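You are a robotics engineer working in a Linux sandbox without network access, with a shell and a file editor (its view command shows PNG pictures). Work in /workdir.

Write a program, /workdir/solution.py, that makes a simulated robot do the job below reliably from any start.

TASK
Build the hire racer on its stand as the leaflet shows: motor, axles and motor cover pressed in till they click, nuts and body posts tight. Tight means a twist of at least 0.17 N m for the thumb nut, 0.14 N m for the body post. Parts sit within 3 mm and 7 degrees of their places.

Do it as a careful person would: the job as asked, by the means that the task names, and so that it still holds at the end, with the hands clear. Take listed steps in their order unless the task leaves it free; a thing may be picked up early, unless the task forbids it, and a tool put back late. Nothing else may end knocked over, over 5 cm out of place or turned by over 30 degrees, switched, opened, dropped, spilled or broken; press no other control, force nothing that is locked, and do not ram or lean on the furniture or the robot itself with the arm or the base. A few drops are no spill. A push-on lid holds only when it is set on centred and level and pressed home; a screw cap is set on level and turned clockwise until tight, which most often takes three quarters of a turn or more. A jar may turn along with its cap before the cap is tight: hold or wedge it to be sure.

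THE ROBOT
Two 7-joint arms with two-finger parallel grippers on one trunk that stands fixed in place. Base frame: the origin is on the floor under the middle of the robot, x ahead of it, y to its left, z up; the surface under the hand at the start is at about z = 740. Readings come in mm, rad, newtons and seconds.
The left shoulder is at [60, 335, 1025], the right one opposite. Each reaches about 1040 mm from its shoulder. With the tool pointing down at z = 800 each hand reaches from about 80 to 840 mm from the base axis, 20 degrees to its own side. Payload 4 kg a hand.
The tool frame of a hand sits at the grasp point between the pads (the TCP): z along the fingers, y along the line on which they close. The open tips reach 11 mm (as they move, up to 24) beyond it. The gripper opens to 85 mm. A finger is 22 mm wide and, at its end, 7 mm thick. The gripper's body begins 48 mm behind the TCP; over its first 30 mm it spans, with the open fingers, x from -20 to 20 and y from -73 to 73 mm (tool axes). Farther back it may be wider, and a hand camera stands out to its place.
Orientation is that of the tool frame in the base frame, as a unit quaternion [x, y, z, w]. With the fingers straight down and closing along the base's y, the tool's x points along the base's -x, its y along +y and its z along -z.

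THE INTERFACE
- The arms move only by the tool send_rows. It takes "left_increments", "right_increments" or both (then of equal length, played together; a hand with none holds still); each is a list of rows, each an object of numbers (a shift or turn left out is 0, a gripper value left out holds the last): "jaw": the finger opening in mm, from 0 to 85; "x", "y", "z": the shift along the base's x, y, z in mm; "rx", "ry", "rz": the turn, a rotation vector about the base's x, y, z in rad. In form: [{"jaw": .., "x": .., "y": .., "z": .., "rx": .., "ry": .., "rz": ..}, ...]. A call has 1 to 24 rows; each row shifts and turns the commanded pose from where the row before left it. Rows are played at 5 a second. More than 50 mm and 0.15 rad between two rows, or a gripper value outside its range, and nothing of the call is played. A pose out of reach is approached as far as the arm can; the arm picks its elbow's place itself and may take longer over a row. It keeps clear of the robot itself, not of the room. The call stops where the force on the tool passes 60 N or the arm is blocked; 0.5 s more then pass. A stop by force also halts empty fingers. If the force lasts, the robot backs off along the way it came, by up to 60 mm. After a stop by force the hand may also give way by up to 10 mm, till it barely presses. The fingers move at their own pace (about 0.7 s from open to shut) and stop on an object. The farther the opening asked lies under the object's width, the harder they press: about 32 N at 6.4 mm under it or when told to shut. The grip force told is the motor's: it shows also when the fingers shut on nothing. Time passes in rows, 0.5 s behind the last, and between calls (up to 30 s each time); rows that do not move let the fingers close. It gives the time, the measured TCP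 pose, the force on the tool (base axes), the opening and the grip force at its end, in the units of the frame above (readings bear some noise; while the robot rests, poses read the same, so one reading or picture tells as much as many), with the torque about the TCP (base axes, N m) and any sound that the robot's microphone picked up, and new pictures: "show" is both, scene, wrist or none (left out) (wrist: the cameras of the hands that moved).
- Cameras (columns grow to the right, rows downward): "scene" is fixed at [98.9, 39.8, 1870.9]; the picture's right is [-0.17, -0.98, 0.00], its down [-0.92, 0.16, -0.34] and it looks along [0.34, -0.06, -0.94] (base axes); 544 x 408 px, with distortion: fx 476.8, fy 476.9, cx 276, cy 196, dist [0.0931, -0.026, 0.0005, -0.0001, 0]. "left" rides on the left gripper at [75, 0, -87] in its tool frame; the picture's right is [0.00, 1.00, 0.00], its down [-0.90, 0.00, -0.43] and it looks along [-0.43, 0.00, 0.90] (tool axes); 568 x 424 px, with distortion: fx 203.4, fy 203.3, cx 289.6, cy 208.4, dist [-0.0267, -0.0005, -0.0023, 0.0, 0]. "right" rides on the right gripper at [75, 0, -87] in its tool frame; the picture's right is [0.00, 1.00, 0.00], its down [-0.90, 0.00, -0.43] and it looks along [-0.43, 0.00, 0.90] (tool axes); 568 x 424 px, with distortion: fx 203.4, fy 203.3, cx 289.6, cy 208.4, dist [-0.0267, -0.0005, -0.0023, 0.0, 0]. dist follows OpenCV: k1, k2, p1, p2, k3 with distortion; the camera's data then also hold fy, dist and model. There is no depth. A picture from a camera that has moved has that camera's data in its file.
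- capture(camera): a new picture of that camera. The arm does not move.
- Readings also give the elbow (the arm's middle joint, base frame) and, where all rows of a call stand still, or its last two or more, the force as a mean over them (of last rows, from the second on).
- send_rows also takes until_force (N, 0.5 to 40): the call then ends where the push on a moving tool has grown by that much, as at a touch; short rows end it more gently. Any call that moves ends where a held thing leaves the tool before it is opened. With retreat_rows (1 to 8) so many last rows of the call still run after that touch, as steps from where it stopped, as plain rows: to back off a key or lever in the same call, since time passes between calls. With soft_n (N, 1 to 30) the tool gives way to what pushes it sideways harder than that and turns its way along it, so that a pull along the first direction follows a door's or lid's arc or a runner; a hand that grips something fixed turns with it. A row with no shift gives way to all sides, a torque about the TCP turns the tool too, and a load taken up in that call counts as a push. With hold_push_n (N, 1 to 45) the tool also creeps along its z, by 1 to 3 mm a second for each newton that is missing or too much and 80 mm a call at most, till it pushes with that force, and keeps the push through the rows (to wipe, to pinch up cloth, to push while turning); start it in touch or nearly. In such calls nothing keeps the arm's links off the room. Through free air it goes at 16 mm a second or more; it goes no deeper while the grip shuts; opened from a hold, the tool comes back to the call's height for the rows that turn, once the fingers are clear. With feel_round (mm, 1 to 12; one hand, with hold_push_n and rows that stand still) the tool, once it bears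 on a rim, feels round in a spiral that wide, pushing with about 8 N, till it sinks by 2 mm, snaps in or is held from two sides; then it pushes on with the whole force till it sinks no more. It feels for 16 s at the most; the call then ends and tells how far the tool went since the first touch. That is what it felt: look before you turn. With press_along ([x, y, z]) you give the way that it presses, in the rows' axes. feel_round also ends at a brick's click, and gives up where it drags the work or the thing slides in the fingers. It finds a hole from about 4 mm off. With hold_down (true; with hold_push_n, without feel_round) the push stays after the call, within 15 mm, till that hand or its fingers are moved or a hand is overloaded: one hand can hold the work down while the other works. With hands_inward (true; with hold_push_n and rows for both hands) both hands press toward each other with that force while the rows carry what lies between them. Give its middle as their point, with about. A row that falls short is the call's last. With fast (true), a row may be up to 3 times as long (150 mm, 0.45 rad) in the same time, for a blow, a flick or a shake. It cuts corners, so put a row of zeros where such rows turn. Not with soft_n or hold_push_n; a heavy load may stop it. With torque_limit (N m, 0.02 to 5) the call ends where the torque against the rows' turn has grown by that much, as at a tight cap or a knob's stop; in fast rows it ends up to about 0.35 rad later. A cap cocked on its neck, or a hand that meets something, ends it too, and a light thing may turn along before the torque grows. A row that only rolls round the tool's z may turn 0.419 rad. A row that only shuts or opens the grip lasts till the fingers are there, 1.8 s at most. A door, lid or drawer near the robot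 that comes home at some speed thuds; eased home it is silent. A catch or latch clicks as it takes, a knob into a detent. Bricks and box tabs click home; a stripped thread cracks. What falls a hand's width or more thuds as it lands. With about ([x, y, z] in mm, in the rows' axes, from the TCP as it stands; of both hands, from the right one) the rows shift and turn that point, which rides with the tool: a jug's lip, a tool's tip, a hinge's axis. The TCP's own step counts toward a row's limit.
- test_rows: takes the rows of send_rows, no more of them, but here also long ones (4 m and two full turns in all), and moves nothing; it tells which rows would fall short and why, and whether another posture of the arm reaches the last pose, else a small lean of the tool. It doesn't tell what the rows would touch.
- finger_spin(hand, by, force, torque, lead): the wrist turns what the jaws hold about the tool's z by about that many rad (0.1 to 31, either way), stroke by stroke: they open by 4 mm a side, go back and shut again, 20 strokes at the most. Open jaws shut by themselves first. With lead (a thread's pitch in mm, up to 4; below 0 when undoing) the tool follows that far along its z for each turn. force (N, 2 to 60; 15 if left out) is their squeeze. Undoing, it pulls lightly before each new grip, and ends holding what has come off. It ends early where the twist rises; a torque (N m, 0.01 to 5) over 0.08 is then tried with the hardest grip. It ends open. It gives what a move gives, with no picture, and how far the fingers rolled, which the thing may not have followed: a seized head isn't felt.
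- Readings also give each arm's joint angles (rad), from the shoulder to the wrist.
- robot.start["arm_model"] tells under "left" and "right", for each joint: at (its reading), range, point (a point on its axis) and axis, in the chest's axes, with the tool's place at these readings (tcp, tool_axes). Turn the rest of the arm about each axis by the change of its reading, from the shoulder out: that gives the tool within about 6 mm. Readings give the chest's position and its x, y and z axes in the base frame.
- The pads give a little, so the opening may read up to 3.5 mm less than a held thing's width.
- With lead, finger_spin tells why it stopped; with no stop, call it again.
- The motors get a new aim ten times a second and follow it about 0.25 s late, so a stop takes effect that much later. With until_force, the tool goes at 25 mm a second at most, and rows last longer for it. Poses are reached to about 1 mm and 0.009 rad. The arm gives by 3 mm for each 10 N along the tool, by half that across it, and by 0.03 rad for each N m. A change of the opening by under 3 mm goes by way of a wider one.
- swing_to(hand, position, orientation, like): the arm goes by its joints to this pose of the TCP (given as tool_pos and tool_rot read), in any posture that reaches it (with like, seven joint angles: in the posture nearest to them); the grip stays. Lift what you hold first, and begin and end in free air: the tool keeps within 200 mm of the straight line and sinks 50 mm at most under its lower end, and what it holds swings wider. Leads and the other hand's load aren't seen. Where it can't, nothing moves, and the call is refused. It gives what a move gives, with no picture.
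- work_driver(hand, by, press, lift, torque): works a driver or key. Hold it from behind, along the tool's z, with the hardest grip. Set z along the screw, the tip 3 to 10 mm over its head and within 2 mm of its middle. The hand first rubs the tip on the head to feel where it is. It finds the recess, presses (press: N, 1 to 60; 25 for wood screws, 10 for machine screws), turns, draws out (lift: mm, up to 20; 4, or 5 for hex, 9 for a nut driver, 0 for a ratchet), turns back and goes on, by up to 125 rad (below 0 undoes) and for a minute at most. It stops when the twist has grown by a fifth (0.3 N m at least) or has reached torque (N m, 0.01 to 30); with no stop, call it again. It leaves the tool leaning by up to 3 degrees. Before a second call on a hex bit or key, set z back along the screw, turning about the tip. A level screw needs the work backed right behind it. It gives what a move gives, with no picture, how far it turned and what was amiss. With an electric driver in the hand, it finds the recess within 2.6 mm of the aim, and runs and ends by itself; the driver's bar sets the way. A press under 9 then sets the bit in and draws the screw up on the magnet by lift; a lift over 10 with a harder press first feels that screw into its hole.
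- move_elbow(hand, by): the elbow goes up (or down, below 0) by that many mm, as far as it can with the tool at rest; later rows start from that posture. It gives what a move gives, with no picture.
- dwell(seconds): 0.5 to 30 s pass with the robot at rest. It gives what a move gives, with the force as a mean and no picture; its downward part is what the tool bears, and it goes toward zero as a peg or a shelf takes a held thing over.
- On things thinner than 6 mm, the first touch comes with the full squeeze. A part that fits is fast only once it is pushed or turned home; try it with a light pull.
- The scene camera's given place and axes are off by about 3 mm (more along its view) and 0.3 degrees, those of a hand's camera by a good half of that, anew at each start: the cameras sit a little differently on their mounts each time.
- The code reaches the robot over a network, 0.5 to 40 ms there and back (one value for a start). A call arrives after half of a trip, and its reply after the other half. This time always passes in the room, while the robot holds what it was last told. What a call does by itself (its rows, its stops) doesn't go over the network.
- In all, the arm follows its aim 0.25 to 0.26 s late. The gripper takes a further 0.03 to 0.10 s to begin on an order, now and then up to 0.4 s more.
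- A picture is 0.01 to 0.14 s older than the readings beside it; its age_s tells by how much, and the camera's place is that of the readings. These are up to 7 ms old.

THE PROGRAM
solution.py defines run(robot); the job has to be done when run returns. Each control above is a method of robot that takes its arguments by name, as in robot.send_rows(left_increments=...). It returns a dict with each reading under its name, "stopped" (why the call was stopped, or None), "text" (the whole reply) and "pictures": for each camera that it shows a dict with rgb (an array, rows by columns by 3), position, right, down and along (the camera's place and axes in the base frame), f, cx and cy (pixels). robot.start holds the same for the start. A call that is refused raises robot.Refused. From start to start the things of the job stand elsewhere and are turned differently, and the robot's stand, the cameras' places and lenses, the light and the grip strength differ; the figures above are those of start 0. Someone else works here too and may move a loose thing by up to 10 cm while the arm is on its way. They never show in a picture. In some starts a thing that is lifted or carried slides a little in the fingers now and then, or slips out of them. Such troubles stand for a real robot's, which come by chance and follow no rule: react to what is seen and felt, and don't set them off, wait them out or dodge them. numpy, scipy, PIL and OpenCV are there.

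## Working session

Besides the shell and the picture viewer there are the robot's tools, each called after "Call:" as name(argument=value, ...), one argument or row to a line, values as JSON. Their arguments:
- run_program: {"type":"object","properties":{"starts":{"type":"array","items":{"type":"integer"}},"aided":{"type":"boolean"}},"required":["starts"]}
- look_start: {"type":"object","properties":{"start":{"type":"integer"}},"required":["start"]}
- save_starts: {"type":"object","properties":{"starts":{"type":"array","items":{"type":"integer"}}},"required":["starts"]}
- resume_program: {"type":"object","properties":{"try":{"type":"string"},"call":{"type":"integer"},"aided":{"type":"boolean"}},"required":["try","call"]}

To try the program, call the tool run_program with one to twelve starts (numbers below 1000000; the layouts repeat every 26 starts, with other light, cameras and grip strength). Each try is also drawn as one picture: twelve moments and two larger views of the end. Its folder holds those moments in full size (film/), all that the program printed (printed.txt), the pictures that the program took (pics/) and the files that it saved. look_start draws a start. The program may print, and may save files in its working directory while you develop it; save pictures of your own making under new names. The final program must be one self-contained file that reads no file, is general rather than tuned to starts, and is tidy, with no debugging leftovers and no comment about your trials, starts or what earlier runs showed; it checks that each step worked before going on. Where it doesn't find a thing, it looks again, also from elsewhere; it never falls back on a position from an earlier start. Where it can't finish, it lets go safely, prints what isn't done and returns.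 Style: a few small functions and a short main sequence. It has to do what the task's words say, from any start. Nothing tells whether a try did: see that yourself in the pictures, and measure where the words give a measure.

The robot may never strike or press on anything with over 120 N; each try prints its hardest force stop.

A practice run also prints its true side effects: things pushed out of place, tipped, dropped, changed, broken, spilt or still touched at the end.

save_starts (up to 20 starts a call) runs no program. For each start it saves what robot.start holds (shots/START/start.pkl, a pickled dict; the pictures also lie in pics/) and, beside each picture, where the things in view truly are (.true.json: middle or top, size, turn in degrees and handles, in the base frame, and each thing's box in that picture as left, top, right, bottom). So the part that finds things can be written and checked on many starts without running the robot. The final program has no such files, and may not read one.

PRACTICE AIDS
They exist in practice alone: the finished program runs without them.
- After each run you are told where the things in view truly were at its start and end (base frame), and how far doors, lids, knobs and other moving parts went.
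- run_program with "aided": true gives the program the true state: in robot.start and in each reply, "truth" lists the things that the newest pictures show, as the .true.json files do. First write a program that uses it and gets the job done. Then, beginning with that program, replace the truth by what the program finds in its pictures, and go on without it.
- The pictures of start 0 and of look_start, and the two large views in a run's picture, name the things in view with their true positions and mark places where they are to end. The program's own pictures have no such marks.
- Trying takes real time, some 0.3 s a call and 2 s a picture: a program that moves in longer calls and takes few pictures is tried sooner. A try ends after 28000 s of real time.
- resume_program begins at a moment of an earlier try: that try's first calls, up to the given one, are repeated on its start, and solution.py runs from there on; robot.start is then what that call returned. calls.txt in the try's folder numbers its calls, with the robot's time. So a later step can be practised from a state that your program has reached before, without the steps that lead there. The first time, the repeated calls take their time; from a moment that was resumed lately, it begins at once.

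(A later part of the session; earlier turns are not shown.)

Call:
run_program(
  starts=[38,39,40,41,42,43,44,45,46,47,48,49],
)

```text
start 38: the program ran to its end; ended at 109 s after 54 calls; force stops 0; side effects: none; picture: runs/017_start38/film.png
truly, at the start (base frame, mm): short battery middle [599.0, 336.0, 752.0], turned -170.0 degrees; steering servo middle [522.0, 341.0, 756.0], turned 68.0 degrees; speed controller middle [429.0, 135.0, 750.0], turned 81.0 degrees; radio receiver middle [670.0, 481.0, 748.0], turned -169.0 degrees; lap transponder middle [515.0, 45.0, 747.0], turned -169.0 degrees; battery brace middle [549.0, -216.0, 747.0], turned 77.0 degrees; foam bumper middle [786.0, 286.0, 750.0], turned -154.0 degrees; aerial tube middle [709.0, -293.0, 803.0], turned -90.0 degrees; electric motor middle [615.0, -337.0, 758.0], turned -64.0 degrees; rear axle middle [564.0, -437.0, 768.0], turned -89.0 degrees; front axle middle [447.0, -169.0, 766.0], turned 5.0 degrees; motor cover middle [839.0, -430.0, 748.0], turned 119.0 degrees; thumb nut middle [755.0, -307.0, 747.0], turned 168.0 degrees; thumb nut middle [578.0, -541.0, 747.0], turned -23.0 degrees; body post middle [824.0, -326.0, 771.0], turned 128.0 degrees; body post middle [762.0, -414.0, 771.0], turned -121.0 degrees
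truly, at the end (base frame, mm): short battery middle [599.0, 336.0, 752.0], turned -170.0 degrees; steering servo middle [522.0, 341.0, 756.0], turned 68.0 degrees; speed controller middle [429.0, 135.0, 750.0], turned 81.0 degrees; radio receiver middle [670.0, 481.0, 748.0], turned -169.0 degrees; lap transponder middle [515.0, 45.0, 747.0], turned -169.0 degrees; battery brace middle [549.0, -216.0, 747.0], turned 77.0 degrees; foam bumper middle [786.0, 286.0, 750.0], turned -154.0 degrees; aerial tube middle [709.0, -293.0, 803.0], turned -90.0 degrees; electric motor middle [615.0, -337.0, 758.0], turned -64.0 degrees; rear axle middle [564.0, -437.0, 768.0], turned -89.0 degrees; front axle middle [447.0, -169.0, 766.0], turned 5.0 degrees; motor cover middle [839.0, -430.0, 748.0], turned 119.0 degrees; thumb nut middle [755.0, -307.0, 747.0], turned 168.0 degrees; thumb nut middle [578.0, -541.0, 747.0], turned -23.0 degrees; body post middle [824.0, -326.0, 771.0], turned 128.0 degrees; body post middle [762.0, -414.0, 771.0], turned -121.0 degrees

start 39: the program ran to its end; ended at 111 s after 55 calls; force stops 0; side effects: none; picture: runs/017_start39/film.png
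truly, at the start (base frame, mm): short battery middle [525.0, 304.0, 752.0], turned -15.0 degrees; steering servo middle [705.0, 255.0, 756.0], turned -12.0 degrees; speed controller middle [607.0, 215.0, 750.0], turned -50.0 degrees; radio receiver middle [579.0, 135.0, 748.0], turned 86.0 degrees; lap transponder middle [618.0, 313.0, 747.0], turned -149.0 degrees; battery brace middle [401.0, 179.0, 747.0], turned 67.0 degrees; foam bumper middle [355.0, 430.0, 750.0], turned -105.0 degrees; aerial tube middle [559.0, -243.0, 803.0], turned -90.0 degrees; electric motor middle [307.0, -284.0, 758.0], turned -80.0 degrees; rear axle middle [411.0, -379.0, 768.0], turned -87.0 degrees; front axle middle [318.0, -129.0, 766.0], turned -12.0 degrees; motor cover middle [427.0, -255.0, 748.0], turned -81.0 degrees; thumb nut middle [676.0, -257.0, 747.0], turned 119.0 degrees; thumb nut middle [478.0, -185.0, 749.0], turned -123.0 degrees; body post middle [599.0, -352.0, 771.0], turned -145.0 degrees; body post middle [422.0, -486.0, 771.0], turned -116.0 degrees
truly, at the end (base frame, mm): short battery middle [525.0, 304.0, 752.0], turned -15.0 degrees; steering servo middle [705.0, 255.0, 756.0], turned -12.0 degrees; speed controller middle [607.0, 215.0, 750.0], turned -50.0 degrees; radio receiver middle [579.0, 135.0, 748.0], turned 86.0 degrees; lap transponder middle [618.0, 313.0, 747.0], turned -149.0 degrees; battery brace middle [401.0, 179.0, 747.0], turned 67.0 degrees; foam bumper middle [355.0, 430.0, 750.0], turned -105.0 degrees; aerial tube middle [559.0, -243.0, 803.0], turned -90.0 degrees; electric motor middle [307.0, -284.0, 758.0], turned -80.0 degrees; rear axle middle [411.0, -379.0, 768.0], turned -87.0 degrees; front axle middle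 [318.0, -129.0, 766.0], turned -12.0 degrees; motor cover middle [427.0, -255.0, 748.0], turned -81.0 degrees; thumb nut middle [676.0, -257.0, 747.0], turned 119.0 degrees; thumb nut middle [478.0, -185.0, 749.0], turned -123.0 degrees; body post middle [599.0, -352.0, 771.0], turned -145.0 degrees; body post middle [422.0, -486.0, 771.0], turned -116.0 degrees

start 40: the program ran to its end; ended at 114 s after 57 calls; force stops 0; side effects: none; picture: runs/017_start40/film.png
truly, at the start (base frame, mm): short battery middle [566.0, 172.0, 752.0], turned 127.0 degrees; steering servo middle [496.0, 269.0, 756.0], turned -121.0 degrees; speed controller middle [675.0, 123.0, 750.0], turned -121.0 degrees; radio receiver middle [470.0, 108.0, 748.0], turned -53.0 degrees; lap transponder middle [524.0, -216.0, 747.0], turned 27.0 degrees; battery brace middle [472.0, 5.0, 747.0], turned -139.0 degrees; foam bumper middle [747.0, 242.0, 750.0], turned -140.0 degrees; aerial tube middle [709.0, -343.0, 803.0], turned -90.0 degrees; electric motor middle [498.0, -381.0, 758.0], turned -112.0 degrees; rear axle middle [529.0, -497.0, 768.0], turned -81.0 degrees; front axle middle [462.0, -195.0, 766.0], turned 0.0 degrees; motor cover middle [604.0, -380.0, 748.0], turned -132.0 degrees; thumb nut middle [794.0, -409.0, 747.0], turned 26.0 degrees; thumb nut middle [784.0, -257.0, 747.0], turned -82.0 degrees; body post middle [519.0, -291.0, 771.0], turned 79.0 degrees; body post middle [643.0, -396.0, 751.0], turned -76.0 degrees
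truly, at the end (base frame, mm): short battery middle [566.0, 172.0, 752.0], turned 127.0 degrees; steering servo middle [496.0, 269.0, 756.0], turned -121.0 degrees; speed controller middle [675.0, 123.0, 750.0], turned -121.0 degrees; radio receiver middle [470.0, 108.0, 748.0], turned -53.0 degrees; lap transponder middle [524.0, -216.0, 747.0], turned 27.0 degrees; battery brace middle [472.0, 5.0, 747.0], turned -139.0 degrees; aerial tube middle [709.0, -343.0, 803.0], turned -90.0 degrees; electric motor middle [498.0, -381.0, 758.0], turned -112.0 degrees; rear axle middle [529.0, -497.0, 768.0], turned -81.0 degrees; front axle middle [462.0, -195.0, 766.0], turned 0.0 degrees; motor cover middle [604.0, -380.0, 748.0], turned -132.0 degrees; thumb nut middle [794.0, -409.0, 747.0], turned 26.0 degrees; thumb nut middle [784.0, -257.0, 747.0], turned -82.0 degrees; body post middle [519.0, -291.0, 771.0], turned 79.0 degrees; body post middle [643.0, -396.0, 751.0], turned -76.0 degrees; pan car chassis middle [620.0, -99.0, 794.0], turned -90.0 degrees

start 41: the program ran to its end; ended at 108 s after 56 calls; force stops 0; side effects: none; picture: runs/017_start41/film.png
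truly, at the start (base frame, mm): short battery middle [631.0, 146.0, 752.0], turned -157.0 degrees; steering servo middle [400.0, 120.0, 756.0], turned 127.0 degrees; speed controller middle [606.0, 477.0, 750.0], turned 165.0 degrees; radio receiver middle [441.0, 420.0, 748.0], turned 145.0 degrees; lap transponder middle [628.0, 397.0, 747.0], turned -53.0 degrees; battery brace middle [581.0, 285.0, 747.0], turned 13.0 degrees; foam bumper middle [378.0, 230.0, 750.0], turned 118.0 degrees; aerial tube middle [609.0, -193.0, 803.0], turned -90.0 degrees; electric motor middle [428.0, -225.0, 758.0], turned -97.0 degrees; rear axle middle [452.0, -352.0, 768.0], turned -81.0 degrees; front axle middle [373.0, -81.0, 766.0], turned 19.0 degrees; motor cover middle [741.0, -340.0, 748.0], turned -86.0 degrees; thumb nut middle [650.0, -62.0, 747.0], turned 33.0 degrees; thumb nut middle [679.0, 23.0, 747.0], turned 115.0 degrees; body post middle [588.0, -349.0, 779.0], turned -23.0 degrees; body post middle [642.0, -137.0, 771.0], turned -141.0 degrees
truly, at the end (base frame, mm): short battery middle [631.0, 146.0, 752.0], turned -157.0 degrees; steering servo middle [400.0, 120.0, 756.0], turned 127.0 degrees; radio receiver middle [441.0, 420.0, 748.0], turned 145.0 degrees; battery brace middle [581.0, 285.0, 747.0], turned 13.0 degrees; foam bumper middle [378.0, 230.0, 750.0], turned 118.0 degrees; aerial tube middle [609.0, -193.0, 803.0], turned -90.0 degrees; electric motor middle [428.0, -225.0, 758.0], turned -97.0 degrees; rear axle middle [452.0, -352.0, 768.0], turned -81.0 degrees; front axle middle [373.0, -81.0, 766.0], turned 19.0 degrees; motor cover middle [741.0, -340.0, 748.0], turned -86.0 degrees; thumb nut middle [650.0, -62.0, 747.0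], turned 33.0 degrees; thumb nut middle [679.0, 23.0, 747.0], turned 115.0 degrees; body post middle [588.0, -349.0, 779.0], turned -23.0 degrees; body post middle [642.0, -137.0, 771.0], turned -141.0 degrees; pan car chassis middle [520.0, 51.0, 794.0], turned -90.0 degrees; hire racer leaflet middle [843.0, 46.0, 873.0], turned -81.0 degrees

start 42: the program ran to its end; ended at 111 s after 55 calls; force stops 0; side effects: none; picture: runs/017_start42/film.png
truly, at the start (base frame, mm): short battery middle [274.0, -3.0, 752.0], turned 15.0 degrees; steering servo middle [318.0, 206.0, 756.0], turned 111.0 degrees; speed controller middle [230.0, 307.0, 750.0], turned -123.0 degrees; radio receiver middle [289.0, 146.0, 748.0], turned 141.0 degrees; lap transponder middle [448.0, 95.0, 747.0], turned 107.0 degrees; battery brace middle [531.0, 14.0, 747.0], turned 71.0 degrees; foam bumper middle [576.0, 253.0, 750.0], turned 80.0 degrees; aerial tube middle [624.0, -292.0, 803.0], turned -82.0 degrees; electric motor middle [376.0, -400.0, 758.0], turned -100.0 degrees; rear axle middle [322.0, -483.0, 768.0], turned -92.0 degrees; front axle middle [270.0, -218.0, 766.0], turned 7.0 degrees; motor cover middle [452.0, -315.0, 748.0], turned 80.0 degrees; thumb nut middle [474.0, -205.0, 749.0], turned 72.0 degrees; thumb nut middle [444.0, -617.0, 747.0], turned 59.0 degrees; body post middle [267.0, -357.0, 771.0], turned 147.0 degrees; body post middle [555.0, -158.0, 771.0], turned 119.0 degrees
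truly, at the end (base frame, mm): short battery middle [274.0, -3.0, 752.0], turned 15.0 degrees; steering servo middle [318.0, 206.0, 756.0], turned 111.0 degrees; speed controller middle [230.0, 307.0, 750.0], turned -123.0 degrees; radio receiver middle [289.0, 146.0, 748.0], turned 141.0 degrees; lap transponder middle [448.0, 95.0, 747.0], turned 107.0 degrees; battery brace middle [531.0, 14.0, 747.0], turned 71.0 degrees; foam bumper middle [576.0, 253.0, 750.0], turned 80.0 degrees; aerial tube middle [624.0, -292.0, 803.0], turned -82.0 degrees; electric motor middle [376.0, -400.0, 758.0], turned -100.0 degrees; rear axle middle [322.0, -483.0, 768.0], turned -92.0 degrees; front axle middle [270.0, -218.0, 766.0], turned 7.0 degrees; motor cover middle [452.0, -315.0, 748.0], turned 80.0 degrees; thumb nut middle [474.0, -205.0, 749.0], turned 72.0 degrees; thumb nut middle [444.0, -617.0, 747.0], turned 59.0 degrees; body post middle [267.0, -357.0, 771.0], turned 147.0 degrees; body post middle [555.0, -158.0, 771.0], turned 119.0 degrees

start 43: the program ran to its end; ended at 115 s after 58 calls; force stops 0; side effects: none; picture: runs/017_start43/film.png
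truly, at the start (base frame, mm): short battery middle [380.0, 577.0, 752.0], turned 108.0 degrees; steering servo middle [625.0, 307.0, 756.0], turned -127.0 degrees; speed controller middle [551.0, 326.0, 750.0], turned -124.0 degrees; radio receiver middle [450.0, 413.0, 748.0], turned 109.0 degrees; lap transponder middle [568.0, 228.0, 747.0], turned 1.0 degrees; battery brace middle [328.0, 461.0, 747.0], turned -2.0 degrees; foam bumper middle [693.0, 422.0, 750.0], turned -68.0 degrees; aerial tube middle [620.0, -69.0, 803.0], turned -105.0 degrees; electric motor middle [299.0, -146.0, 758.0], turned -89.0 degrees; rear axle middle [398.0, -262.0, 768.0], turned -93.0 degrees; front axle middle [332.0, 28.0, 766.0], turned -1.0 degrees; motor cover middle [394.0, -357.0, 748.0], turned 165.0 degrees; thumb nut middle [714.0, -288.0, 747.0], turned -54.0 degrees; thumb nut middle [431.0, -49.0, 756.0], turned -147.0 degrees; body post middle [497.0, -142.0, 771.0], turned -58.0 degrees; body post middle [448.0, -134.0, 771.0], turned -130.0 degrees
truly, at the end (base frame, mm): short battery middle [380.0, 577.0, 752.0], turned 108.0 degrees; steering servo middle [625.0, 307.0, 756.0], turned -127.0 degrees; lap transponder middle [568.0, 228.0, 747.0], turned 1.0 degrees; battery brace middle [328.0, 461.0, 747.0], turned -2.0 degrees; foam bumper middle [693.0, 422.0, 750.0], turned -68.0 degrees; aerial tube middle [620.0, -69.0, 803.0], turned -105.0 degrees; electric motor middle [299.0, -146.0, 758.0], turned -89.0 degrees; rear axle middle [398.0, -262.0, 768.0], turned -93.0 degrees; front axle middle [332.0, 28.0, 766.0], turned -1.0 degrees; motor cover middle [394.0, -357.0, 748.0], turned 165.0 degrees; thumb nut middle [714.0, -288.0, 747.0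], turned -54.0 degrees; thumb nut middle [431.0, -49.0, 756.0], turned -147.0 degrees; body post middle [497.0, -142.0, 771.0], turned -58.0 degrees; body post middle [448.0, -134.0, 771.0], turned -130.0 degrees; pan car chassis middle [470.0, 101.0, 794.0], turned -90.0 degrees; peg board middle [599.0, -143.0, 753.0], turned -105.0 degrees

start 44: the program ran to its end; ended at 105 s after 55 calls; force stops 0; side effects: none; picture: runs/017_start44/film.png
truly, at the start (base frame, mm): short battery middle [501.0, 214.0, 752.0], turned -73.0 degrees; steering servo middle [636.0, 66.0, 756.0], turned -177.0 degrees; speed controller middle [613.0, 243.0, 750.0], turned 70.0 degrees; radio receiver middle [419.0, 90.0, 748.0], turned 88.0 degrees; lap transponder middle [589.0, 185.0, 747.0], turned 121.0 degrees; battery brace middle [348.0, 76.0, 747.0], turned 89.0 degrees; foam bumper middle [586.0, 400.0, 750.0], turned 156.0 degrees; aerial tube middle [623.0, -318.0, 803.0], turned -79.0 degrees; electric motor middle [433.0, -353.0, 758.0], turned -107.0 degrees; rear axle middle [438.0, -445.0, 768.0], turned -89.0 degrees; front axle middle [356.0, -114.0, 766.0], turned 5.0 degrees; motor cover middle [532.0, -324.0, 748.0], turned -90.0 degrees; thumb nut middle [617.0, -194.0, 747.0], turned -36.0 degrees; thumb nut middle [575.0, -265.0, 747.0], turned 172.0 degrees; body post middle [656.0, -243.0, 771.0], turned -39.0 degrees; body post middle [460.0, -278.0, 771.0], turned 128.0 degrees
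truly, at the end (base frame, mm): short battery middle [501.0, 214.0, 752.0], turned -73.0 degrees; steering servo middle [636.0, 66.0, 756.0], turned -177.0 degrees; speed controller middle [613.0, 243.0, 750.0], turned 70.0 degrees; radio receiver middle [419.0, 90.0, 748.0], turned 88.0 degrees; lap transponder middle [589.0, 185.0, 747.0], turned 121.0 degrees; battery brace middle [348.0, 76.0, 747.0], turned 89.0 degrees; foam bumper middle [586.0, 400.0, 750.0], turned 156.0 degrees; aerial tube middle [623.0, -318.0, 803.0], turned -79.0 degrees; electric motor middle [433.0, -353.0, 758.0], turned -107.0 degrees; rear axle middle [438.0, -445.0, 768.0], turned -89.0 degrees; front axle middle [356.0, -114.0, 766.0], turned 5.0 degrees; motor cover middle [532.0, -324.0, 748.0], turned -90.0 degrees; thumb nut middle [617.0, -194.0, 747.0], turned -36.0 degrees; thumb nut middle [575.0, -265.0, 747.0], turned 172.0 degrees; body post middle [656.0, -243.0, 771.0], turned -39.0 degrees; body post middle [460.0, -278.0, 771.0], turned 128.0 degrees

start 45: the program ran to its end; ended at 107 s after 55 calls; force stops 0; side effects: none; picture: runs/017_start45/film.png
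truly, at the start (base frame, mm): short battery middle [363.0, 470.0, 752.0], turned -171.0 degrees; steering servo middle [572.0, 193.0, 756.0], turned -11.0 degrees; speed controller middle [516.0, 268.0, 750.0], turned 46.0 degrees; radio receiver middle [654.0, 250.0, 748.0], turned -61.0 degrees; lap transponder middle [369.0, 366.0, 747.0], turned 71.0 degrees; battery brace middle [331.0, 141.0, 747.0], turned -47.0 degrees; foam bumper middle [603.0, 402.0, 750.0], turned -112.0 degrees; aerial tube middle [559.0, -193.0, 803.0], turned -90.0 degrees; electric motor middle [351.0, -252.0, 758.0], turned -99.0 degrees; rear axle middle [410.0, -333.0, 768.0], turned -88.0 degrees; front axle middle [306.0, -87.0, 766.0], turned -6.0 degrees; motor cover middle [557.0, -469.0, 748.0], turned -35.0 degrees; thumb nut middle [632.0, -372.0, 747.0], turned 1.0 degrees; thumb nut middle [491.0, -211.0, 747.0], turned -20.0 degrees; body post middle [394.0, -166.0, 771.0], turned 71.0 degrees; body post middle [608.0, -130.0, 771.0], turned 86.0 degrees
truly, at the end (base frame, mm): short battery middle [363.0, 470.0, 752.0], turned -171.0 degrees; steering servo middle [572.0, 193.0, 756.0], turned -11.0 degrees; speed controller middle [516.0, 268.0, 750.0], turned 46.0 degrees; radio receiver middle [654.0, 250.0, 748.0], turned -61.0 degrees; lap transponder middle [369.0, 366.0, 747.0], turned 71.0 degrees; battery brace middle [331.0, 141.0, 747.0], turned -47.0 degrees; foam bumper middle [603.0, 402.0, 750.0], turned -112.0 degrees; aerial tube middle [559.0, -193.0, 803.0], turned -90.0 degrees; electric motor middle [351.0, -252.0, 758.0], turned -99.0 degrees; rear axle middle [410.0, -333.0, 768.0], turned -88.0 degrees; front axle middle [306.0, -87.0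, 766.0], turned -6.0 degrees; motor cover middle [557.0, -469.0, 748.0], turned -35.0 degrees; thumb nut middle [632.0, -372.0, 747.0], turned 1.0 degrees; thumb nut middle [491.0, -211.0, 747.0], turned -20.0 degrees; body post middle [394.0, -166.0, 771.0], turned 71.0 degrees; body post middle [608.0, -130.0, 771.0], turned 86.0 degrees

start 46: the program ran to its end; ended at 110 s after 55 calls; force stops 0; side effects: none; picture: runs/017_start46/film.png
truly, at the start (base frame, mm): short battery middle [372.0, 209.0, 752.0], turned -86.0 degrees; steering servo middle [415.0, 341.0, 756.0], turned 144.0 degrees; speed controller middle [596.0, 535.0, 750.0], turned -16.0 degrees; radio receiver middle [512.0, 489.0, 748.0], turned -150.0 degrees; lap transponder middle [382.0, 99.0, 747.0], turned -141.0 degrees; battery brace middle [638.0, -11.0, 747.0], turned 105.0 degrees; foam bumper middle [578.0, 396.0, 750.0], turned -93.0 degrees; aerial tube middle [592.0, -201.0, 803.0], turned -86.0 degrees; electric motor middle [467.0, -249.0, 758.0], turned -73.0 degrees; rear axle middle [442.0, -347.0, 768.0], turned -93.0 degrees; front axle middle [357.0, -52.0, 766.0], turned 4.0 degrees; motor cover middle [488.0, -463.0, 748.0], turned 122.0 degrees; thumb nut middle [431.0, -107.0, 747.0], turned 101.0 degrees; thumb nut middle [361.0, -280.0, 747.0], turned 97.0 degrees; body post middle [641.0, -225.0, 771.0], turned 108.0 degrees; body post middle [423.0, -161.0, 771.0], turned -75.0 degrees
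truly, at the end (base frame, mm): short battery middle [372.0, 209.0, 752.0], turned -86.0 degrees; steering servo middle [415.0, 341.0, 756.0], turned 144.0 degrees; speed controller middle [596.0, 535.0, 750.0], turned -16.0 degrees; radio receiver middle [512.0, 489.0, 748.0], turned -150.0 degrees; lap transponder middle [382.0, 99.0, 747.0], turned -141.0 degrees; battery brace middle [638.0, -11.0, 747.0], turned 105.0 degrees; foam bumper middle [578.0, 396.0, 750.0], turned -93.0 degrees; aerial tube middle [592.0, -201.0, 803.0], turned -86.0 degrees; electric motor middle [467.0, -249.0, 758.0], turned -73.0 degrees; rear axle middle [442.0, -347.0, 768.0], turned -93.0 degrees; front axle middle [357.0, -52.0, 766.0], turned 4.0 degrees; motor cover middle [488.0, -463.0, 748.0], turned 122.0 degrees; thumb nut middle [431.0, -107.0, 747.0], turned 101.0 degrees; thumb nut middle [361.0, -280.0, 747.0], turned 97.0 degrees; body post middle [641.0, -225.0, 771.0], turned 108.0 degrees; body post middle [423.0, -161.0, 771.0], turned -75.0 degrees

start 47: the program ran to its end; ended at 108 s after 56 calls; force stops 0; side effects: none; picture: runs/017_start47/film.png
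truly, at the start (base frame, mm): short battery middle [645.0, 41.0, 752.0], turned 175.0 degrees; steering servo middle [629.0, 218.0, 756.0], turned 136.0 degrees; speed controller middle [384.0, 264.0, 750.0], turned 69.0 degrees; radio receiver middle [445.0, 306.0, 748.0], turned 90.0 degrees; lap transponder middle [640.0, 352.0, 747.0], turned 89.0 degrees; battery brace middle [545.0, 238.0, 747.0], turned 124.0 degrees; foam bumper middle [457.0, 386.0, 750.0], turned -23.0 degrees; aerial tube middle [609.0, -243.0, 803.0], turned -90.0 degrees; electric motor middle [425.0, -258.0, 758.0], turned -67.0 degrees; rear axle middle [460.0, -360.0, 768.0], turned -95.0 degrees; front axle middle [357.0, -88.0, 766.0], turned -5.0 degrees; motor cover middle [512.0, -532.0, 748.0], turned 104.0 degrees; thumb nut middle [650.0, -63.0, 747.0], turned -147.0 degrees; thumb nut middle [794.0, -298.0, 747.0], turned 133.0 degrees; body post middle [681.0, -359.0, 771.0], turned 125.0 degrees; body post middle [675.0, -423.0, 771.0], turned -29.0 degrees
truly, at the end (base frame, mm): short battery middle [645.0, 41.0, 752.0], turned 175.0 degrees; steering servo middle [629.0, 218.0, 756.0], turned 136.0 degrees; speed controller middle [384.0, 264.0, 750.0], turned 69.0 degrees; radio receiver middle [445.0, 306.0, 748.0], turned 90.0 degrees; battery brace middle [545.0, 238.0, 747.0], turned 124.0 degrees; foam bumper middle [457.0, 386.0, 750.0], turned -23.0 degrees; aerial tube middle [609.0, -243.0, 803.0], turned -90.0 degrees; electric motor middle [425.0, -258.0, 758.0], turned -67.0 degrees; rear axle middle [460.0, -360.0, 768.0], turned -95.0 degrees; front axle middle [357.0, -88.0, 766.0], turned -5.0 degrees; motor cover middle [512.0, -532.0, 748.0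], turned 104.0 degrees; thumb nut middle [650.0, -63.0, 747.0], turned -147.0 degrees; thumb nut middle [794.0, -298.0, 747.0], turned 133.0 degrees; body post middle [681.0, -359.0, 771.0], turned 125.0 degrees; body post middle [675.0, -423.0, 771.0], turned -29.0 degrees; pan car chassis middle [520.0, 1.0, 794.0], turned -90.0 degrees

start 48: the program ran to its end; ended at 106 s after 55 calls; force stops 0; side effects: none; picture: runs/017_start48/film.png
truly, at the start (base frame, mm): short battery middle [430.0, 457.0, 752.0], turned -11.0 degrees; steering servo middle [285.0, 384.0, 756.0], turned 10.0 degrees; speed controller middle [436.0, 181.0, 750.0], turned 178.0 degrees; radio receiver middle [308.0, 50.0, 748.0], turned 86.0 degrees; lap transponder middle [518.0, 227.0, 747.0], turned 170.0 degrees; battery brace middle [315.0, 207.0, 747.0], turned 15.0 degrees; foam bumper middle [572.0, 279.0, 750.0], turned -91.0 degrees; aerial tube middle [528.0, -334.0, 803.0], turned -96.0 degrees; electric motor middle [354.0, -266.0, 758.0], turned -64.0 degrees; rear axle middle [352.0, -420.0, 768.0], turned -62.0 degrees; front axle middle [277.0, -100.0, 766.0], turned -19.0 degrees; motor cover middle [529.0, -81.0, 748.0], turned -162.0 degrees; thumb nut middle [612.0, -497.0, 747.0], turned 41.0 degrees; thumb nut middle [505.0, -243.0, 747.0], turned -134.0 degrees; body post middle [578.0, -199.0, 771.0], turned 74.0 degrees; body post middle [641.0, -266.0, 771.0], turned -11.0 degrees
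truly, at the end (base frame, mm): short battery middle [430.0, 457.0, 752.0], turned -11.0 degrees; steering servo middle [285.0, 384.0, 756.0], turned 10.0 degrees; speed controller middle [436.0, 181.0, 750.0], turned 178.0 degrees; radio receiver middle [308.0, 50.0, 748.0], turned 86.0 degrees; lap transponder middle [518.0, 227.0, 747.0], turned 170.0 degrees; battery brace middle [315.0, 207.0, 747.0], turned 15.0 degrees; foam bumper middle [572.0, 279.0, 750.0], turned -91.0 degrees; aerial tube middle [528.0, -334.0, 803.0], turned -96.0 degrees; electric motor middle [354.0, -266.0, 758.0], turned -64.0 degrees; rear axle middle [352.0, -420.0, 768.0], turned -62.0 degrees; front axle middle [277.0, -100.0, 766.0], turned -19.0 degrees; motor cover middle [529.0, -81.0, 748.0], turned -162.0 degrees; thumb nut middle [612.0, -497.0, 747.0], turned 41.0 degrees; thumb nut middle [505.0, -243.0, 747.0], turned -134.0 degrees; body post middle [578.0, -199.0, 771.0], turned 74.0 degrees; body post middle [641.0, -266.0, 771.0], turned -11.0 degrees

start 49: the program ran to its end; ended at 108 s after 56 calls; force stops 0; side effects: none; picture: runs/017_start49/film.png
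truly, at the start (base frame, mm): short battery middle [622.0, 161.0, 752.0], turned 134.0 degrees; steering servo middle [475.0, 278.0, 756.0], turned -91.0 degrees; speed controller middle [358.0, 350.0, 750.0], turned -94.0 degrees; radio receiver middle [430.0, 497.0, 748.0], turned 166.0 degrees; lap transponder middle [321.0, 184.0, 747.0], turned 5.0 degrees; battery brace middle [397.0, 176.0, 747.0], turned 89.0 degrees; foam bumper middle [589.0, 298.0, 750.0], turned -147.0 degrees; aerial tube middle [609.0, -172.0, 803.0], turned -90.0 degrees; electric motor middle [403.0, -239.0, 758.0], turned -59.0 degrees; rear axle middle [447.0, -366.0, 768.0], turned -104.0 degrees; front axle middle [361.0, -83.0, 766.0], turned 0.0 degrees; motor cover middle [498.0, -233.0, 748.0], turned -93.0 degrees; thumb nut middle [652.0, -90.0, 747.0], turned -179.0 degrees; thumb nut middle [426.0, -74.0, 747.0], turned -73.0 degrees; body post middle [719.0, -222.0, 771.0], turned 116.0 degrees; body post middle [594.0, -415.0, 771.0], turned 56.0 degrees
truly, at the end (base frame, mm): short battery middle [622.0, 161.0, 752.0], turned 134.0 degrees; steering servo middle [475.0, 278.0, 756.0], turned -91.0 degrees; speed controller middle [358.0, 350.0, 750.0], turned -94.0 degrees; radio receiver middle [430.0, 497.0, 748.0], turned 166.0 degrees; lap transponder middle [321.0, 184.0, 747.0], turned 5.0 degrees; battery brace middle [397.0, 176.0, 747.0], turned 89.0 degrees; foam bumper middle [589.0, 298.0, 750.0], turned -147.0 degrees; aerial tube middle [609.0, -172.0, 803.0], turned -90.0 degrees; electric motor middle [403.0, -239.0, 758.0], turned -59.0 degrees; rear axle middle [447.0, -366.0, 768.0], turned -104.0 degrees; front axle middle [361.0, -83.0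, 766.0], turned 0.0 degrees; motor cover middle [498.0, -233.0, 748.0], turned -93.0 degrees; thumb nut middle [652.0, -90.0, 747.0], turned -179.0 degrees; thumb nut middle [426.0, -74.0, 747.0], turned -73.0 degrees; body post middle [719.0, -222.0, 771.0], turned 116.0 degrees; body post middle [594.0, -415.0, 771.0], turned 56.0 degrees
```

```bash
cd /workdir; ls; ls src; wc -l src/*; ls runs | tail -20
```

```text
ba.py
build.sh
chassis.pkl
dev.py
ed.py
exp.py
exp0.py
exp1.py
explib.py
fitc.py
fitp.py
inhand.py
lg.sh
lib0.py
log.txt
mont.py
pics
pl.py
reg.py
runs
shots
solution.py
src
start0
steps.py
t.py
t2.py
t3.py
truth.py
v
10_geometry.py
20_vision.py
25_kit.py
30_search.py
40_hand.py
50_bench.py
60_grasp.py
70_build.py
90_main.py
dbg.py
dbg_run.py
  191 src/10_geometry.py
  172 src/20_vision.py
  136 src/25_kit.py
  188 src/30_search.py
  127 src/40_hand.py
  161 src/50_bench.py
  301 src/60_grasp.py
  150 src/70_build.py
   79 src/90_main.py
   82 src/dbg.py
   59 src/dbg_run.py
 1646 total
012_start0
013_start0
014_start0
015_start0
015_start13
015_start14
015_start2
016_start2
017_start38
017_start39
017_start40
017_start41
017_start42
017_start43
017_start44
017_start45
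017_start46
017_start47
017_start48
017_start49
```

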